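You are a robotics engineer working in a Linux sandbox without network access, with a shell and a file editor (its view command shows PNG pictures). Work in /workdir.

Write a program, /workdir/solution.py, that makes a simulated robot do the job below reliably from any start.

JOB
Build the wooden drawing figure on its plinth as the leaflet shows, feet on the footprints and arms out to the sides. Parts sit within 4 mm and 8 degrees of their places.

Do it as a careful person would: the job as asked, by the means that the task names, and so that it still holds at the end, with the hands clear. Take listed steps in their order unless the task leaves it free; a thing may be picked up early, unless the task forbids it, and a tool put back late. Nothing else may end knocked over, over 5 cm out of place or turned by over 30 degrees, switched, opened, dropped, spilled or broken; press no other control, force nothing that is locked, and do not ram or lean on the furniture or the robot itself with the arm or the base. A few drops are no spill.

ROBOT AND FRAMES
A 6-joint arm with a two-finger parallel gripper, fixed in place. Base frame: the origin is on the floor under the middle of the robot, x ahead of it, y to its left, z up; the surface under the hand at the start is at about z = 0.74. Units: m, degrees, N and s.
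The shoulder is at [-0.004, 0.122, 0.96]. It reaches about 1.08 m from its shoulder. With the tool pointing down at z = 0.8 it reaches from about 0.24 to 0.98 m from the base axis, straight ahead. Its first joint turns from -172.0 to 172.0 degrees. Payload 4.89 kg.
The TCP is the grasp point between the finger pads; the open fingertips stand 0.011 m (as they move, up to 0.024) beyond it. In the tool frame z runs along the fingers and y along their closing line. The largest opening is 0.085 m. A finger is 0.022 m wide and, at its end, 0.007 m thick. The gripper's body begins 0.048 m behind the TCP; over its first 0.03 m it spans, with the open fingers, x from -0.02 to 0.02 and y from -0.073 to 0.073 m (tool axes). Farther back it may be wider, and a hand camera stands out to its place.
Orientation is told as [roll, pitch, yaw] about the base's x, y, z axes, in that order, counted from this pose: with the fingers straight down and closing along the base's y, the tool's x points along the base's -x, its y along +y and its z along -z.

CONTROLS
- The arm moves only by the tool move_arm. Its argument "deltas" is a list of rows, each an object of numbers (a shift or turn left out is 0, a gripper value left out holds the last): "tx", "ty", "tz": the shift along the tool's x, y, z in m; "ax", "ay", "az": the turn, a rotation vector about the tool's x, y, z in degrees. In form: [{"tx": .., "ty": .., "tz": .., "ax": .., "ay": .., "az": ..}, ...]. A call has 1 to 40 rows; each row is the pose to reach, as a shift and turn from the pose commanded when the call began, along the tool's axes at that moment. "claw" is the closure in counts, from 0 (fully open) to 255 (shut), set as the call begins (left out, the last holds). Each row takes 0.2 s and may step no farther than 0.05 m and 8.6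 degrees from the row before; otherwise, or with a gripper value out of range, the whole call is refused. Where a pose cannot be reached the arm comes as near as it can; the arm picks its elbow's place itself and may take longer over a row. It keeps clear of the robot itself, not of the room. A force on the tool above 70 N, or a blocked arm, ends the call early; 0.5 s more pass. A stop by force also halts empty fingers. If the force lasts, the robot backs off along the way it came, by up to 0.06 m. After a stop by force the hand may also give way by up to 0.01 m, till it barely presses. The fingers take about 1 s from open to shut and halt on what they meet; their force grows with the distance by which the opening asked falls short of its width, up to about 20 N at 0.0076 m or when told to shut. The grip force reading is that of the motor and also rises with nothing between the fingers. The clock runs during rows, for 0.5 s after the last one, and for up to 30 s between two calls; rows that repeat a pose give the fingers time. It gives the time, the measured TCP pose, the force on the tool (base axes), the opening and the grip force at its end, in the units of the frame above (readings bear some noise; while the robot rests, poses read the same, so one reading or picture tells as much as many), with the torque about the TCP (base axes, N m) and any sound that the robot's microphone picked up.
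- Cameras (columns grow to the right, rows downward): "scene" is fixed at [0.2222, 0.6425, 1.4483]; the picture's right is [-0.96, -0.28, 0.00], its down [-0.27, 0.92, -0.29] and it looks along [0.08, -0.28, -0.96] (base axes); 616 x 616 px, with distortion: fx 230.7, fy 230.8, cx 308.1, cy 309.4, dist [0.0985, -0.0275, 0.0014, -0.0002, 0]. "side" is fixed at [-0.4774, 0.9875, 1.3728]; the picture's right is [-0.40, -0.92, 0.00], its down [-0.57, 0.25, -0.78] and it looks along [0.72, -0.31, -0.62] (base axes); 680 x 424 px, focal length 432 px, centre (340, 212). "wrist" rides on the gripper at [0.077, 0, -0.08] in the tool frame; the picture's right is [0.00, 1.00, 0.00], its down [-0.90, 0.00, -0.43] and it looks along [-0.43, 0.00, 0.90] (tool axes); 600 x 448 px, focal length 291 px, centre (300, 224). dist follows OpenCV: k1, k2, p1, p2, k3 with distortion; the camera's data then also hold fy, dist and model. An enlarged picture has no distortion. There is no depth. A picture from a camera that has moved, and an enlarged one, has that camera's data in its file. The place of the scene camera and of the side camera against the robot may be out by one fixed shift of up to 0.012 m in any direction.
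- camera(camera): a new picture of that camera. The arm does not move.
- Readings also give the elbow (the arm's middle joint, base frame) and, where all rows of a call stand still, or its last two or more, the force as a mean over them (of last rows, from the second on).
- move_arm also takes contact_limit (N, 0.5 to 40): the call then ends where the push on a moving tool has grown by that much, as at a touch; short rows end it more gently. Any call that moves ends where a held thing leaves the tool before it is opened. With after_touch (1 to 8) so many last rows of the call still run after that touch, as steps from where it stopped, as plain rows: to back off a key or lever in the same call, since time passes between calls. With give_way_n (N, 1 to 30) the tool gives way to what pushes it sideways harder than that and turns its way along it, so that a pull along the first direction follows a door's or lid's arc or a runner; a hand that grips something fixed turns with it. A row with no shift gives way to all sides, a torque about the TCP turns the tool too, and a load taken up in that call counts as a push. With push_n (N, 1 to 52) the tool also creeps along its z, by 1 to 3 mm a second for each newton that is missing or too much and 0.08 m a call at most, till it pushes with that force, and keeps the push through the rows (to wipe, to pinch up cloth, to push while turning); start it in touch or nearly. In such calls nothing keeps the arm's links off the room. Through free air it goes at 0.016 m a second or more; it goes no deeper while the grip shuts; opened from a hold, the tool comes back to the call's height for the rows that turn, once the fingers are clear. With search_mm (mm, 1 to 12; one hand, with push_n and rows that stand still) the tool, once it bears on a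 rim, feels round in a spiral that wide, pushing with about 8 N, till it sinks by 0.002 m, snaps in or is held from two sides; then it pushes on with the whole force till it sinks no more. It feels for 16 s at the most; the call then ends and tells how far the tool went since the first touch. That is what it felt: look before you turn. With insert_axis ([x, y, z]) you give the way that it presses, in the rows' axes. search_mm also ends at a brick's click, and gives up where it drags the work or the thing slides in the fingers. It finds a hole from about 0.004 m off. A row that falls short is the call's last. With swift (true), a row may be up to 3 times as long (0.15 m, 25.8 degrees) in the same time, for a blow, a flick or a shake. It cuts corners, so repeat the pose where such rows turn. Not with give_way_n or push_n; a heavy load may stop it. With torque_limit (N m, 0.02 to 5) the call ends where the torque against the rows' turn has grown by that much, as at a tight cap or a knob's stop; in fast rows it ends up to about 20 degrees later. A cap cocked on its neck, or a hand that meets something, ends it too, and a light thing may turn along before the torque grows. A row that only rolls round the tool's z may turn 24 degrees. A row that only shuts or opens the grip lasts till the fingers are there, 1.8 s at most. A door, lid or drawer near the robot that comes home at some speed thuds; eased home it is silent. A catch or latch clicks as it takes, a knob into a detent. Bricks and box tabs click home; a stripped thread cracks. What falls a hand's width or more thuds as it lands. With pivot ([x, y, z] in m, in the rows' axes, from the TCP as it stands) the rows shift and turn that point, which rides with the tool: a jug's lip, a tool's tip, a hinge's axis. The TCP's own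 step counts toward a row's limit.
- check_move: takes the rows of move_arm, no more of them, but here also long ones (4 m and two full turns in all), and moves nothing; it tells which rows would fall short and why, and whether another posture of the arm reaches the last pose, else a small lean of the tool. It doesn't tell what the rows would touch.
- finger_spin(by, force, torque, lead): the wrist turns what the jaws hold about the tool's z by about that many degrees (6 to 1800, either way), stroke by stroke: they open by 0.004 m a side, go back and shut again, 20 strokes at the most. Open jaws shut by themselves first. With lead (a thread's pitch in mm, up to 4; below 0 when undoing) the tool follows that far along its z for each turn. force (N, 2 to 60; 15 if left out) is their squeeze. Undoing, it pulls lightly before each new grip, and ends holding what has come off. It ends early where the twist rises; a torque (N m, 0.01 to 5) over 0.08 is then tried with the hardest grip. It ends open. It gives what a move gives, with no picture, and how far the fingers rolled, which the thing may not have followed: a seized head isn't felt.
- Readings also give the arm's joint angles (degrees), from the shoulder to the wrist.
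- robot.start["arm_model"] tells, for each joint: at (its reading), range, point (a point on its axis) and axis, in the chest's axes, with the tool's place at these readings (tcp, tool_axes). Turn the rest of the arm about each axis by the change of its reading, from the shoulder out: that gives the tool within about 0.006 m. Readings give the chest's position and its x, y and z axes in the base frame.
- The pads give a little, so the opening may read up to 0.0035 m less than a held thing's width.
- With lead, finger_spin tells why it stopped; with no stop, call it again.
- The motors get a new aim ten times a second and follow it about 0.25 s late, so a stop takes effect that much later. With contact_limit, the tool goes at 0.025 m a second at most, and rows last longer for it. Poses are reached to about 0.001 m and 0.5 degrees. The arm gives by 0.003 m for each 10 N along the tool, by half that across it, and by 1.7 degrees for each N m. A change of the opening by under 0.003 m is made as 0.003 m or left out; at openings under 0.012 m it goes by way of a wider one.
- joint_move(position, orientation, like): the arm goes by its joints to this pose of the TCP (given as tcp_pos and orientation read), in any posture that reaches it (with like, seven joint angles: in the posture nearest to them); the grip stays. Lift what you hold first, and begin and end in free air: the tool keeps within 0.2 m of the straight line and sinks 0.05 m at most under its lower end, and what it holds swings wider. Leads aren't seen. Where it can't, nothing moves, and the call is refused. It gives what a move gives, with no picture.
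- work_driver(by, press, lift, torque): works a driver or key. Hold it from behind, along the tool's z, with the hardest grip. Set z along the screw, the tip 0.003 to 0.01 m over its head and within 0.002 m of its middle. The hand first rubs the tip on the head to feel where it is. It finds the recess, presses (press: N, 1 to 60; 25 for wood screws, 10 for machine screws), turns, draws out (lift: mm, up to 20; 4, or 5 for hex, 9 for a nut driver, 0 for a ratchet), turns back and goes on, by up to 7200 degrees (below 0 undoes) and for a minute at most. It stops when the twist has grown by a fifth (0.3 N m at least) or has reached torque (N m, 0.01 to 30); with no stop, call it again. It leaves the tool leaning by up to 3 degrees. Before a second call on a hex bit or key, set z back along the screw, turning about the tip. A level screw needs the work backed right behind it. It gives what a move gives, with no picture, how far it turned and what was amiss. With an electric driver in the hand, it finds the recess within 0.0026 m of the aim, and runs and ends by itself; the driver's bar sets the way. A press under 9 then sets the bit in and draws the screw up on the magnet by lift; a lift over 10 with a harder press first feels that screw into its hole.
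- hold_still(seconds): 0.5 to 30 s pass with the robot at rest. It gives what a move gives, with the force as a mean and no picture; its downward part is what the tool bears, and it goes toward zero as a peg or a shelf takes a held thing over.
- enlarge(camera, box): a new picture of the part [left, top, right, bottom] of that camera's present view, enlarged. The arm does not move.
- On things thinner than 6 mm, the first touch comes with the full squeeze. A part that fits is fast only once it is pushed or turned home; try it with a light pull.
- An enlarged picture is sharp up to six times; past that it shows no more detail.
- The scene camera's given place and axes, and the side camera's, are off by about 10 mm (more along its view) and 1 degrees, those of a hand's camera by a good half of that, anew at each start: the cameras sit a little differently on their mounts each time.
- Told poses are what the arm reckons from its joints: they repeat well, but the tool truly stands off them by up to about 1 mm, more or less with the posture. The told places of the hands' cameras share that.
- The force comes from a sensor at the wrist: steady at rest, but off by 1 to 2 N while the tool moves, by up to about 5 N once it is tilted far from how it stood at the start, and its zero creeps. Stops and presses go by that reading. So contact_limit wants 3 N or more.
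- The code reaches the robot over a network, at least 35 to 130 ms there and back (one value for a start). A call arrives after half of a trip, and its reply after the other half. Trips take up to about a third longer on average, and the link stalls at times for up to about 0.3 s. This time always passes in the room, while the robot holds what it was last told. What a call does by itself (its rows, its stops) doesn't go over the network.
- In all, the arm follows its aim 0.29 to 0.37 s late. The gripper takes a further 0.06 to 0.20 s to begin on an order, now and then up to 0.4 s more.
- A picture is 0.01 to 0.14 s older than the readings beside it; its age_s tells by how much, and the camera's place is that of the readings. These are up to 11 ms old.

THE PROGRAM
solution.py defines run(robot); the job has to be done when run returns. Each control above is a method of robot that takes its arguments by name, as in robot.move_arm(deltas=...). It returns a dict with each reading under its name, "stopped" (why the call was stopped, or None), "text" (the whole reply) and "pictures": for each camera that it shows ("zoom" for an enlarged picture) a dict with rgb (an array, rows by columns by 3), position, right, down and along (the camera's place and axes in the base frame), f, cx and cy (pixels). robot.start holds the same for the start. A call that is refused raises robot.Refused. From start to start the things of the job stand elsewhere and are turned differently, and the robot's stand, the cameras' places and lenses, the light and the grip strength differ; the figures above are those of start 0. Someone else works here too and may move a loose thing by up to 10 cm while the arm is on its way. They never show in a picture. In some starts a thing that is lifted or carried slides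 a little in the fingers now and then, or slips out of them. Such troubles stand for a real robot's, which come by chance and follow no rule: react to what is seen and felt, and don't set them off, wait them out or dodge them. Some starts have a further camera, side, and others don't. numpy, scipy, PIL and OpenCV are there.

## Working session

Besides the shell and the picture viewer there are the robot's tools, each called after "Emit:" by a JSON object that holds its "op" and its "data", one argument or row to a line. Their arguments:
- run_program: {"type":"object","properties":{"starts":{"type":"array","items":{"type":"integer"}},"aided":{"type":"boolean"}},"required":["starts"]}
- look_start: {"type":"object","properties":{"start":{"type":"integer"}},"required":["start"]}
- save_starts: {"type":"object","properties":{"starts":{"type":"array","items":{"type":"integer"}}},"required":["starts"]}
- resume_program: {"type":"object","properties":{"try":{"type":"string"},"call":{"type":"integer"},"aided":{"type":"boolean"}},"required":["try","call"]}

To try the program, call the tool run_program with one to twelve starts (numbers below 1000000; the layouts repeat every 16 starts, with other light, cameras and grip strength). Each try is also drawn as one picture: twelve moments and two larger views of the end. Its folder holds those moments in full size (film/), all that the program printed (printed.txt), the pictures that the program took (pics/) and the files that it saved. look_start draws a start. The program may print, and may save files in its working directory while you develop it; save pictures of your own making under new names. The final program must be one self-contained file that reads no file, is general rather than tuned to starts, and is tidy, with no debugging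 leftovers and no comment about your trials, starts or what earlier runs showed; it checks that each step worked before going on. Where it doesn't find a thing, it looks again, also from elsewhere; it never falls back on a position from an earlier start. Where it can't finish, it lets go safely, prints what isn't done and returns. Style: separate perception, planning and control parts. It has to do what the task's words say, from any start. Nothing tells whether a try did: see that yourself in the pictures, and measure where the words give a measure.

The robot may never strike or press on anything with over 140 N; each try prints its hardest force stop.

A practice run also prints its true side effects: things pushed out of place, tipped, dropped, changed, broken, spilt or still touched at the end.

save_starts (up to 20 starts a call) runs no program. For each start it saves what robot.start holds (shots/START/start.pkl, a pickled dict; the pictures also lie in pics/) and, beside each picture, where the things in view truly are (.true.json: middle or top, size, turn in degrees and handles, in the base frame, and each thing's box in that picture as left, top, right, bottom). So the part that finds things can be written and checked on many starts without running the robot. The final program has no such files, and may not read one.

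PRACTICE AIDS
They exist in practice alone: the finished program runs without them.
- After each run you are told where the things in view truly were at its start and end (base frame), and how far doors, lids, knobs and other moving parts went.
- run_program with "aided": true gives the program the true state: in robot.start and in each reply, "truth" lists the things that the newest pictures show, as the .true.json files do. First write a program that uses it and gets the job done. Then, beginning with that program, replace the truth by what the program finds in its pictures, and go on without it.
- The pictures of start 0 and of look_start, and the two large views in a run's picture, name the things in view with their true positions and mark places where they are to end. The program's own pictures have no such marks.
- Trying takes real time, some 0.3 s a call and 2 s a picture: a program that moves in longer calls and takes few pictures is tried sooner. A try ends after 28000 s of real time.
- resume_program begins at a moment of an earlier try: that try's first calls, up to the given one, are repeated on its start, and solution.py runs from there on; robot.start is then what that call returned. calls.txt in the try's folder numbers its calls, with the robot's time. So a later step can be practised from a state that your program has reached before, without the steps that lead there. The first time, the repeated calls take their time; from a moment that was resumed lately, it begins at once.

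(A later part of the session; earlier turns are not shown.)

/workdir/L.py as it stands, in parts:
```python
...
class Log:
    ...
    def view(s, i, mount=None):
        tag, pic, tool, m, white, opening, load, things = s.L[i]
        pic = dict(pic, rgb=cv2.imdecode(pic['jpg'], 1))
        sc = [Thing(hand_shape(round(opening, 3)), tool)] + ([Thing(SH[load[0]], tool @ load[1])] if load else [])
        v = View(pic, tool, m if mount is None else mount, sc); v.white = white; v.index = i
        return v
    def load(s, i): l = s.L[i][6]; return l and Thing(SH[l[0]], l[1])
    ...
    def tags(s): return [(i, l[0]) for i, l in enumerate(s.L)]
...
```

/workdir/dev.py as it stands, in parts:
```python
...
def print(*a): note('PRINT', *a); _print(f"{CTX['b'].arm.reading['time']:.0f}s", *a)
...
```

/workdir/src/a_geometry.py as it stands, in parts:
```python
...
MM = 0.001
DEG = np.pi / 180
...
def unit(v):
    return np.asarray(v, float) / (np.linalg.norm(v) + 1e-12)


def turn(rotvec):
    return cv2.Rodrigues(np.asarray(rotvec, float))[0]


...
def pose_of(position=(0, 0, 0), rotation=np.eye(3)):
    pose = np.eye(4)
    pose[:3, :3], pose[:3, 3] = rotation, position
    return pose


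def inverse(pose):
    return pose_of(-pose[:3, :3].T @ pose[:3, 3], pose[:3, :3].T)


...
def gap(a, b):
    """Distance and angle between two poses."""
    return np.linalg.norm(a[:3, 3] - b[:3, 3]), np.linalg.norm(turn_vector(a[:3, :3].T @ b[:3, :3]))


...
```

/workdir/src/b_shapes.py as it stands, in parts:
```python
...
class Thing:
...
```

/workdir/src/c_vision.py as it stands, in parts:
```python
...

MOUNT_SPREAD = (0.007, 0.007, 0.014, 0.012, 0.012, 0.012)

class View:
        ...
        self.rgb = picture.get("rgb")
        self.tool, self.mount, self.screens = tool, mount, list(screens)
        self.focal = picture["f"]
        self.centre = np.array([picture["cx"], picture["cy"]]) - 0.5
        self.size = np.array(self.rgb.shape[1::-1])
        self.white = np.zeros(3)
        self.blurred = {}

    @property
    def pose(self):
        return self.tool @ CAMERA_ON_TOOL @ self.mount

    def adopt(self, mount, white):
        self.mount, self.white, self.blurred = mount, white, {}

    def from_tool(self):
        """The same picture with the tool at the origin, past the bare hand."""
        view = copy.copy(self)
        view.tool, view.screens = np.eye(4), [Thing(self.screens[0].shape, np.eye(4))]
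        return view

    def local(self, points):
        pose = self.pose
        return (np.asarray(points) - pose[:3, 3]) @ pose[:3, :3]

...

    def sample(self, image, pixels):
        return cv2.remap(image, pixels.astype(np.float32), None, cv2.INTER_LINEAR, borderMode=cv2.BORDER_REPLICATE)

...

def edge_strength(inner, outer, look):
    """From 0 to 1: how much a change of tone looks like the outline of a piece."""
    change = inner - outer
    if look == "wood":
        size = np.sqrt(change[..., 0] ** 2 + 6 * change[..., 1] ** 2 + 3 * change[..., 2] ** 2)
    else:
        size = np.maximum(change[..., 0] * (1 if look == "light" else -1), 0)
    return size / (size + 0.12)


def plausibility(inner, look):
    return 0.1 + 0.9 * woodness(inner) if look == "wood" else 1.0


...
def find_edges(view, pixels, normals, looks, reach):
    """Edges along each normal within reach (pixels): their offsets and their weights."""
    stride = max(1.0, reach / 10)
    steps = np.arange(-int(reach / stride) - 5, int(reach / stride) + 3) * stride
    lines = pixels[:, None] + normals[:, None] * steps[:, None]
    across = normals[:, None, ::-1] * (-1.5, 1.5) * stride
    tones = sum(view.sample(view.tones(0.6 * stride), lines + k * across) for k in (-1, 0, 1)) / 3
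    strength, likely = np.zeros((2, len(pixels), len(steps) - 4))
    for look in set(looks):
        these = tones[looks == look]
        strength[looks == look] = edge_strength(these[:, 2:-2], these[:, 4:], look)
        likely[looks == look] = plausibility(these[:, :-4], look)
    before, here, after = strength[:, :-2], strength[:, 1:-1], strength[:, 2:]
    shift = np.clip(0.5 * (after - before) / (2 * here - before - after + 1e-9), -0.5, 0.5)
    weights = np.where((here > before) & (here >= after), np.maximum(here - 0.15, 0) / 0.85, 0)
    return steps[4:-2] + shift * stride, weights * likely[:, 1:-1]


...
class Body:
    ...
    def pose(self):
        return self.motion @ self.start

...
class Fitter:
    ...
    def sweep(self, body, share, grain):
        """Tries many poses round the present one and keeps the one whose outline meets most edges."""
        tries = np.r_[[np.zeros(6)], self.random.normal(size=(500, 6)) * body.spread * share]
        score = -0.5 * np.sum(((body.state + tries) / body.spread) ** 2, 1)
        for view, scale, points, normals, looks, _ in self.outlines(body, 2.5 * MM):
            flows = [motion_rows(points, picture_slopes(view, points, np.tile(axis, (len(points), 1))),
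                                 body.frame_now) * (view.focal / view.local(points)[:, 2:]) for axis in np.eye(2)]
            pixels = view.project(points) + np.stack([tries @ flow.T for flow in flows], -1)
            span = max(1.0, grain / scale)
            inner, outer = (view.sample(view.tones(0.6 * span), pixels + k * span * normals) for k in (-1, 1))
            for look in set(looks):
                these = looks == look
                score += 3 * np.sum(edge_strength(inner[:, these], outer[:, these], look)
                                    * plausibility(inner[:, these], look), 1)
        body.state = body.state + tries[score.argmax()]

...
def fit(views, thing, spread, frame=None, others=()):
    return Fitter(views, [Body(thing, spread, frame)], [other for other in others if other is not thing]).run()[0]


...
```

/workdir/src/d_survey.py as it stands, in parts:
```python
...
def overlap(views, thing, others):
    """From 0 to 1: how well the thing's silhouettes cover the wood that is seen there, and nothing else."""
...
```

```bash
cd /workdir; cat > sub.py <<'EOF'
def sub(path, old, new, count=1):
    s=open(path).read(); assert old in s, (path, old[:60]); open(path,'w').write(s.replace(old,new,count))
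def between(path, a, b, new):
    s=open(path).read(); i=s.index(a); j=s.index(b,i) if b else len(s); open(path,'w').write(s[:i]+new+s[j:])
EOF
python3 - <<'EOF'
from sub import *
between('src/c_vision.py','def edge_strength','def plausibility','''def contrast(inner, outer):
    change = inner - outer
    return np.sqrt(change[..., 0] ** 2 + 6 * change[..., 1] ** 2 + 3 * change[..., 2] ** 2)


def edge_strength(inner, outer, look, grain):
    """From 0 to 1: how much a change of tone looks like the outline of a piece, and not like the picture's grain."""
    if look == "wood":
        noise = NOISE * grain * np.exp(-0.5 * (inner + outer)[..., 0])
        size = np.sqrt(np.maximum(contrast(inner, outer) ** 2 - noise ** 2, 0))
    else:
        size = np.maximum((inner - outer)[..., 0] * (1 if look == "light" else -1), 0)
    return size / (size + 0.12)


''')
sub('src/c_vision.py','MOUNT_SPREAD =','NOISE = 2\nMOUNT_SPREAD =')
sub('src/c_vision.py','''    def sample(self''','''    @property
    def grain(self):
        """The usual contrast between neighbouring points, as it would be at the lightness of white."""
        if "grain" not in self.blurred:
            tones = cv2.blur(self.tones(0.6), (1, 4))[::5]
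            self.blurred["grain"] = np.median(contrast(tones[:, 2:], tones[:, :-2]) * np.exp(tones[:, 2:, 0]))
        return self.blurred["grain"]

    def sample(self''')
sub('src/c_vision.py','edge_strength(these[:, 2:-2], these[:, 4:], look)','edge_strength(these[:, 2:-2], these[:, 4:], look, view.grain)')
sub('src/c_vision.py','edge_strength(inner[:, these], outer[:, these], look)','edge_strength(inner[:, these], outer[:, these], look, view.grain)')
EOF
cat > e1.py <<'EOF'
import L
from L import *
pads=pose_of(Z*.015)
R=[]
for r in sys.argv[1:]:
    g=Log(r); seen=0
    for i,tag in g.tags():
        if tag.startswith('check_grasp') and seen<14:
            seen+=1; l=g.load(i); row=[]
            for N in (0,2):
                L.NOISE=N; v=g.view(i).from_tool(); spin=.05*(l.shape.symmetry>0)
                t=fit([v],l,[.3*MM,.7*MM,.4*MM,.025,.007,spin],pads); lo=fit([v],l,[1.5*MM,.7*MM,1.5*MM,.025,.03,spin],pads)
                W=[fit([v],Thing(l.shape,pads@pose_of((x,0,z),turn(Y*a*DEG))@inverse(pads)@l.pose),[1.5*MM,.7*MM,1.5*MM,.025,.03,spin],pads) for a in (-15,0,15) for x,z in ((.003,.002),(-.003,.004),(0,.012))]
                W=[b for b in W if gap(b.pose,lo.pose)[0]>.004 or gap(b.pose,lo.pose)[1]>.1]
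                ov=lambda b: overlap([v],Thing(l.shape,b.pose),[])
                w=max(W,key=lambda b:b.support); w2=max(W,key=lambda b:b.support*ov(b))
                ray=unit(l.pose[:3,3]-v.pose[:3,3]); d=(lo.pose-t.pose)[:3,3]
                row.append('t %.2f lo %.2f w %.2f | merit %.2f w %.2f'%(t.support,lo.support,w.support,lo.support*ov(lo),w2.support*ov(w2)))
            print(r[-2:],i,l.shape.name.ljust(9),' || '.join(row),'perp %.1f ray %.1f ang %.1f'%(1000*np.linalg.norm(np.cross(d,ray)),1000*d@ray,gap(lo.pose,t.pose)[1]/DEG))
EOF
python3 e1.py 016_start34 016_start47 016_start33
```

```text
34 67 foot      t 0.86 lo 0.96 w 0.90 | merit 0.89 w 0.81 || t 0.84 lo 0.94 w 0.67 | merit 0.88 w 0.60 perp 0.1 ray 1.1 ang 0.5
34 76 foot      t 0.79 lo 0.89 w 0.88 | merit 0.68 w 0.66 || t 0.76 lo 0.87 w 0.66 | merit 0.67 w 0.49 perp 0.1 ray 1.4 ang 0.5
34 77 foot      t 0.86 lo 0.87 w 0.85 | merit 0.70 w 0.68 || t 0.48 lo 0.46 w 0.47 | merit 0.37 w 0.38 perp 0.1 ray -0.4 ang 0.2
34 84 foot      t 0.83 lo 0.88 w 0.81 | merit 0.67 w 0.60 || t 0.82 lo 0.87 w 0.64 | merit 0.66 w 0.46 perp 0.0 ray 1.3 ang 0.5
34 93 shin      t 0.93 lo 0.92 w 0.82 | merit 0.71 w 0.61 || t 0.88 lo 0.88 w 0.59 | merit 0.67 w 0.42 perp 0.0 ray -0.0 ang 0.0
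34 102 shin      t 0.75 lo 0.78 w 0.68 | merit 0.51 w 0.46 || t 0.72 lo 0.74 w 0.54 | merit 0.48 w 0.36 perp 0.1 ray 0.5 ang 0.3
34 111 thigh     t 0.75 lo 0.78 w 0.78 | merit 0.61 w 0.64 || t 0.71 lo 0.75 w 0.57 | merit 0.58 w 0.42 perp 0.0 ray 0.3 ang 0.2
34 120 thigh     t 0.72 lo 0.71 w 0.65 | merit 0.51 w 0.50 || t 0.71 lo 0.71 w 0.48 | merit 0.50 w 0.38 perp 0.1 ray 0.5 ang 0.2
34 129 pelvis    t 0.75 lo 0.74 w 0.63 | merit 0.58 w 0.53 || t 0.74 lo 0.73 w 0.45 | merit 0.58 w 0.36 perp 0.0 ray 0.3 ang 0.1
34 138 chest     t 0.79 lo 0.82 w 0.62 | merit 0.69 w 0.53 || t 0.79 lo 0.81 w 0.53 | merit 0.69 w 0.45 perp 0.6 ray -0.3 ang 0.7
34 147 head      t 0.85 lo 0.83 w 0.86 | merit 0.63 w 0.65 || t 0.85 lo 0.82 w 0.59 | merit 0.62 w 0.44 perp 0.2 ray 0.2 ang 0.6
34 170 upper arm t 0.84 lo 0.86 w 0.79 | merit 0.76 w 0.67 || t 0.83 lo 0.85 w 0.72 | merit 0.74 w 0.61 perp 0.1 ray -1.1 ang 0.6
34 175 upper arm t 0.73 lo 0.82 w 0.66 | merit 0.60 w 0.45 || t 0.74 lo 0.82 w 0.60 | merit 0.60 w 0.41 perp 0.2 ray -1.3 ang 0.5
34 180 upper arm t 0.85 lo 0.85 w 0.71 | merit 0.74 w 0.56 || t 0.81 lo 0.84 w 0.71 | merit 0.73 w 0.60 perp 0.1 ray -0.8 ang 0.4
47 71 foot      t 0.92 lo 0.98 w 0.88 | merit 0.91 w 0.80 || t 0.91 lo 0.97 w 0.71 | merit 0.90 w 0.65 perp 0.1 ray 1.1 ang 0.1
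47 80 foot      t 0.91 lo 0.92 w 0.81 | merit 0.73 w 0.63 || t 0.90 lo 0.91 w 0.72 | merit 0.72 w 0.55 perp 0.1 ray 1.0 ang 0.4
47 89 shin      t 0.87 lo 0.88 w 0.79 | merit 0.65 w 0.60 || t 0.86 lo 0.87 w 0.58 | merit 0.65 w 0.41 perp 0.0 ray -0.4 ang 0.1
47 98 shin      t 0.80 lo 0.81 w 0.70 | merit 0.52 w 0.49 || t 0.80 lo 0.80 w 0.56 | merit 0.52 w 0.37 perp 0.0 ray -0.0 ang 0.0
47 107 thigh     t 0.84 lo 0.84 w 0.78 | merit 0.67 w 0.64 || t 0.81 lo 0.80 w 0.59 | merit 0.64 w 0.49 perp 0.0 ray -0.2 ang 0.1
47 116 thigh     t 0.82 lo 0.83 w 0.65 | merit 0.62 w 0.52 || t 0.82 lo 0.83 w 0.58 | merit 0.62 w 0.42 perp 0.0 ray 0.1 ang 0.1
47 125 pelvis    t 0.89 lo 0.85 w 0.76 | merit 0.74 w 0.67 || t 0.88 lo 0.85 w 0.76 | merit 0.74 w 0.67 perp 0.7 ray 0.1 ang 1.0
47 134 chest     t 0.83 lo 0.83 w 0.60 | merit 0.69 w 0.49 || t 0.83 lo 0.82 w 0.51 | merit 0.68 w 0.43 perp 0.3 ray -0.1 ang 0.3
47 143 head      t 0.90 lo 0.89 w 0.87 | merit 0.71 w 0.66 || t 0.86 lo 0.88 w 0.66 | merit 0.69 w 0.51 perp 0.1 ray -0.1 ang 0.4
47 152 upper arm t 0.90 lo 0.89 w 0.71 | merit 0.61 w 0.49 || t 0.91 lo 0.89 w 0.65 | merit 0.61 w 0.45 perp 0.1 ray -0.3 ang 0.1
47 161 upper arm t 0.83 lo 0.87 w 0.81 | merit 0.56 w 0.52 || t 0.83 lo 0.85 w 0.75 | merit 0.55 w 0.48 perp 0.6 ray -0.8 ang 0.5
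47 170 forearm   t 0.89 lo 0.85 w 0.69 | merit 0.55 w 0.49 || t 0.87 lo 0.87 w 0.56 | merit 0.54 w 0.39 perp 0.0 ray 0.3 ang 0.2
47 179 forearm   t 0.88 lo 0.86 w 0.86 | merit 0.56 w 0.64 || t 0.88 lo 0.88 w 0.67 | merit 0.58 w 0.51 perp 0.0 ray 0.3 ang 0.1
33 67 foot      t 0.97 lo 0.98 w 0.84 | merit 0.93 w 0.77 || t 0.96 lo 0.97 w 0.68 | merit 0.92 w 0.63 perp 0.0 ray 0.7 ang 0.3
33 70 foot      t 0.96 lo 0.97 w 0.87 | merit 0.92 w 0.80 || t 0.97 lo 0.96 w 0.74 | merit 0.91 w 0.68 perp 0.1 ray 0.6 ang 0.4
33 79 foot      t 0.93 lo 0.97 w 0.79 | merit 0.80 w 0.63 || t 0.94 lo 0.97 w 0.69 | merit 0.80 w 0.55 perp 0.1 ray 1.1 ang 0.3
33 88 shin      t 0.87 lo 0.87 w 0.70 | merit 0.66 w 0.54 || t 0.86 lo 0.85 w 0.61 | merit 0.64 w 0.44 perp 0.0 ray -0.2 ang 0.0
33 97 shin      t 0.80 lo 0.80 w 0.76 | merit 0.54 w 0.56 || t 0.78 lo 0.78 w 0.60 | merit 0.53 w 0.41 perp 0.1 ray 0.0 ang 0.2
33 106 thigh     t 0.80 lo 0.81 w 0.69 | merit 0.63 w 0.56 || t 0.79 lo 0.80 w 0.61 | merit 0.62 w 0.50 perp 0.0 ray 0.1 ang 0.0
33 115 thigh     t 0.82 lo 0.83 w 0.58 | merit 0.61 w 0.44 || t 0.79 lo 0.82 w 0.51 | merit 0.61 w 0.38 perp 0.1 ray 0.3 ang 0.1
33 124 pelvis    t 0.86 lo 0.84 w 0.62 | merit 0.69 w 0.51 || t 0.85 lo 0.85 w 0.58 | merit 0.70 w 0.46 perp 0.0 ray 0.2 ang 0.1
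33 133 chest     t 0.83 lo 0.84 w 0.61 | merit 0.72 w 0.51 || t 0.83 lo 0.84 w 0.54 | merit 0.71 w 0.45 perp 0.3 ray 0.1 ang 0.5
33 142 head      t 0.89 lo 0.89 w 0.64 | merit 0.69 w 0.49 || t 0.89 lo 0.89 w 0.62 | merit 0.69 w 0.48 perp 0.0 ray 0.1 ang 0.1
33 151 upper arm t 0.80 lo 0.82 w 0.67 | merit 0.56 w 0.48 || t 0.79 lo 0.82 w 0.66 | merit 0.56 w 0.47 perp 0.1 ray -0.1 ang 0.3
33 160 upper arm t 0.87 lo 0.88 w 0.73 | merit 0.62 w 0.50 || t 0.86 lo 0.85 w 0.71 | merit 0.60 w 0.48 perp 0.1 ray -0.4 ang 0.1
33 169 forearm   t 0.91 lo 0.92 w 0.92 | merit 0.55 w 0.58 || t 0.93 lo 0.90 w 0.86 | merit 0.54 w 0.53 perp 0.0 ray -0.1 ang 0.2
33 178 forearm   t 0.80 lo 0.82 w 0.58 | merit 0.51 w 0.43 || t 0.82 lo 0.83 w 0.48 | merit 0.52 w 0.34 perp 0.1 ray -1.0 ang 1.2
```

```bash
cd /workdir; ls -la --time-style=full-iso runs/016_start*/ | grep -E "solution|notes" | awk '{print $7,$9}'; grep -h -E "INSERT|=====" runs/016_start47/notes.txt runs/016_start33/notes.txt | cut -c1-110 | grep -v "=====" ; tail -32 runs/016_start33/notes.txt | grep fig | tail -20 | cut -c1-170
```

```text
22:19:29.468916925 notes.txt
22:08:02.006425294 solution.py
22:34:03.772447785 notes.txt
22:08:04.974151796 solution.py
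22:17:22.691790587 notes.txt
22:08:05.110947794 solution.py
22:19:30.938869936 notes.txt
22:08:03.681268052 solution.py
[142|72]   INSERT err [-0.3  0.1  0.6] dF tool [ 0.28 -0.72 -1.13]
[177|81]   INSERT err [0.22 0.13 0.99] dF tool [ 0.4   0.77 -2.8 ]
[219|90]   INSERT err [ 0.13  0.03 -0.05] dF tool [ 0.08 -0.23  0.29]
[261|99]   INSERT err [-0.47 -0.14  0.47] dF tool [ 0.07  0.06 -0.06]
[298|108]   INSERT err [ 0.41  0.09 -0.06] dF tool [-0.44  0.29 -0.16]
[343|117]   INSERT err [-0.14  0.16  0.62] dF tool [ 1.11 -0.39  0.54]
[381|126]   INSERT err [ 0.01 -0.04  0.09] dF tool [-0.01 -0.39 -0.58]
[422|135]   INSERT err [0.26 0.35 0.47] dF tool [ 0.13 -0.89  0.38]
[458|144]   INSERT err [0.1  0.13 0.15] dF tool [-0.77 -0.35 -0.16]
[499|153]   INSERT err [-0.55  0.41  0.1 ] dF tool [-0.21 -0.33 -0.43]
[541|162]   INSERT err [ 0.01  0.27 -0.01] dF tool [ 0.5   0.34 -1.73]
[586|171]   INSERT err [ 0.06 -0.22  0.32] dF tool [-0.29  1.   -0.45]
[627|180]   INSERT err [-0.17 -0.37  0.1 ] dF tool [ 0.43  0.81 -0.18]
[140|68]   INSERT err [-0.1  -0.03  9.06] dF tool [-0.66 -0.52  0.88]
[151|71]   INSERT err [-0.08 -0.36  0.2 ] dF tool [-0.02 -0.28 -0.61]
[186|80]   INSERT err [0.54 0.26 0.88] dF tool [ 0.73  0.78 -2.46]
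[226|89]   INSERT err [ 0.02 -0.21  0.22] dF tool [-0.08 -0.11 -0.2 ]
[262|98]   INSERT err [ 0.05 -0.14  0.78] dF tool [ 0.43 -0.78 -0.41]
[300|107]   INSERT err [0.36 0.5  0.46] dF tool [ 0.31  0.15 -0.63]
[340|116]   INSERT err [0.18 0.16 0.42] dF tool [ 0.2   0.27 -1.67]
[377|125]   INSERT err [0.3  0.18 0.13] dF tool [-0.06 -0.19 -0.47]
[424|134]   INSERT err [ 0.16 -0.46  0.43] dF tool [ 0.15 -0.44 -0.44]
[462|143]   INSERT err [0.31 0.33 0.21] dF tool [-0.14 -0.33 -0.48]
[500|152]   INSERT err [0.03 0.16 0.52] dF tool [ 0.08 -0.05 -1.42]
[543|161]   INSERT err [-0.34  0.51 -0.23] dF tool [ 0.16  0.19 -0.11]
[585|170]   INSERT err [ 0.22  0.23 -0.21] dF tool [-0.3  -0.33 -0.18]
[625|179]   INSERT err [ 0.19  0.12 -0.28] dF tool [ 0.08  0.28 -0.74]
[592|172]   fig [170, 171] left upper arm state [0. 0. 0.] off [-0.43  0.37  0.62] rv [1.35 5.65 0.55] 0.0 0
[592|172]   fig [170, 171] right forearm state [ 0.07  0.09 -0.22] off [-1.48  1.05 -5.48] rv [-10.08   0.16 178.9 ] 0.72 152
[620|178]   fig [176, 177] chest state [-0.35 -0.65 -1.28] off [ 0.25 -0.09  0.  ] rv [-0.53 -0.91 -0.36] 0.85 163
[620|178]   fig [176, 177] head state [0. 0. 0.] off [-0.82  0.54 -0.01] rv [ -1.6    0.11 164.7 ] 0.0 0
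[620|178]   fig [176, 177] right upper arm state [0. 0. 0.] off [ 0.33 -0.48 -0.58] rv [ 0.72  7.4  -0.99] 0.0 0
[620|178]   fig [176, 177] left upper arm state [-0.07  0.11 -0.1 ] off [-0.45 -0.04  0.47] rv [-0.36  5.56  0.45] 0.85 357
[620|178]   fig [176, 177] right forearm state [0. 0. 0.] off [-1.91  1.53 -7.28] rv [-11.41   0.75 178.48] 0.0 0
[632|181]   fig [179, 180] chest state [ 0.02  0.89 -1.53] off [-0.64 -0.07 -0.25] rv [-0.26 -0.19  0.07] 0.84 225
[632|181]   fig [179, 180] head state [ 0.07 -0.25 -0.25] off [-0.61  0.31 -0.5 ] rv [ -0.62  -0.01 165.13] 0.79 51
[632|181]   fig [179, 180] right upper arm state [0. 0. 0.] off [ 0.76 -0.05 -0.36] rv [ 0.43  6.67 -0.58] 0.0 0
[632|181]   fig [179, 180] left upper arm state [-0.3   0.19  0.06] off [-0.95 -0.16 -0.07] rv [-0.21  7.2   0.38] 0.9 284
[632|181]   fig [179, 180] right forearm state [0. 0. 0.] off [-2.23  0.67 -6.4 ] rv [-10.3    0.3  178.97] 0.0 0
[632|181]   fig [179, 180] left forearm state [ 0.35 -0.07 -0.21] off [ 0.67  0.58 -6.8 ] rv [0.06 6.28 1.47] 0.82 176
[643|184]   fig [181, 182, 183] chest state [-0.03 -0.33 -1.79] off [-0.31 -0.1  -0.5 ] rv [-0.16  0.   -0.15] 0.89 551
[643|184]   fig [181, 182, 183] head state [-0.1   0.12 -1.07] off [-0.43 -0.02 -1.57] rv [ -0.03  -0.55 164.91] 0.89 292
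[643|184]   fig [181, 182, 183] right upper arm state [ 0.16 -0.59  0.16] off [-0.28 -0.25 -0.34] rv [ 0.58  6.77 -0.87] 0.82 323
[643|184]   fig [181, 182, 183] left upper arm state [0.   0.46 0.11] off [-0.77 -0.09 -0.39] rv [-0.49  6.4   0.66] 0.89 354
[643|184]   fig [181, 182, 183] right forearm state [-0.15  0.14 -0.14] off [-1.33  1.01 -6.6 ] rv [ -9.74  -0.12 176.25] 0.83 238
[643|184]   fig [181, 182, 183] left forearm state [-0.1  -0.24 -0.07] off [ 0.89  0.51 -6.24] rv [0.46 6.35 3.82] 0.84 242
[648|184] PRINT The figure is built.
```

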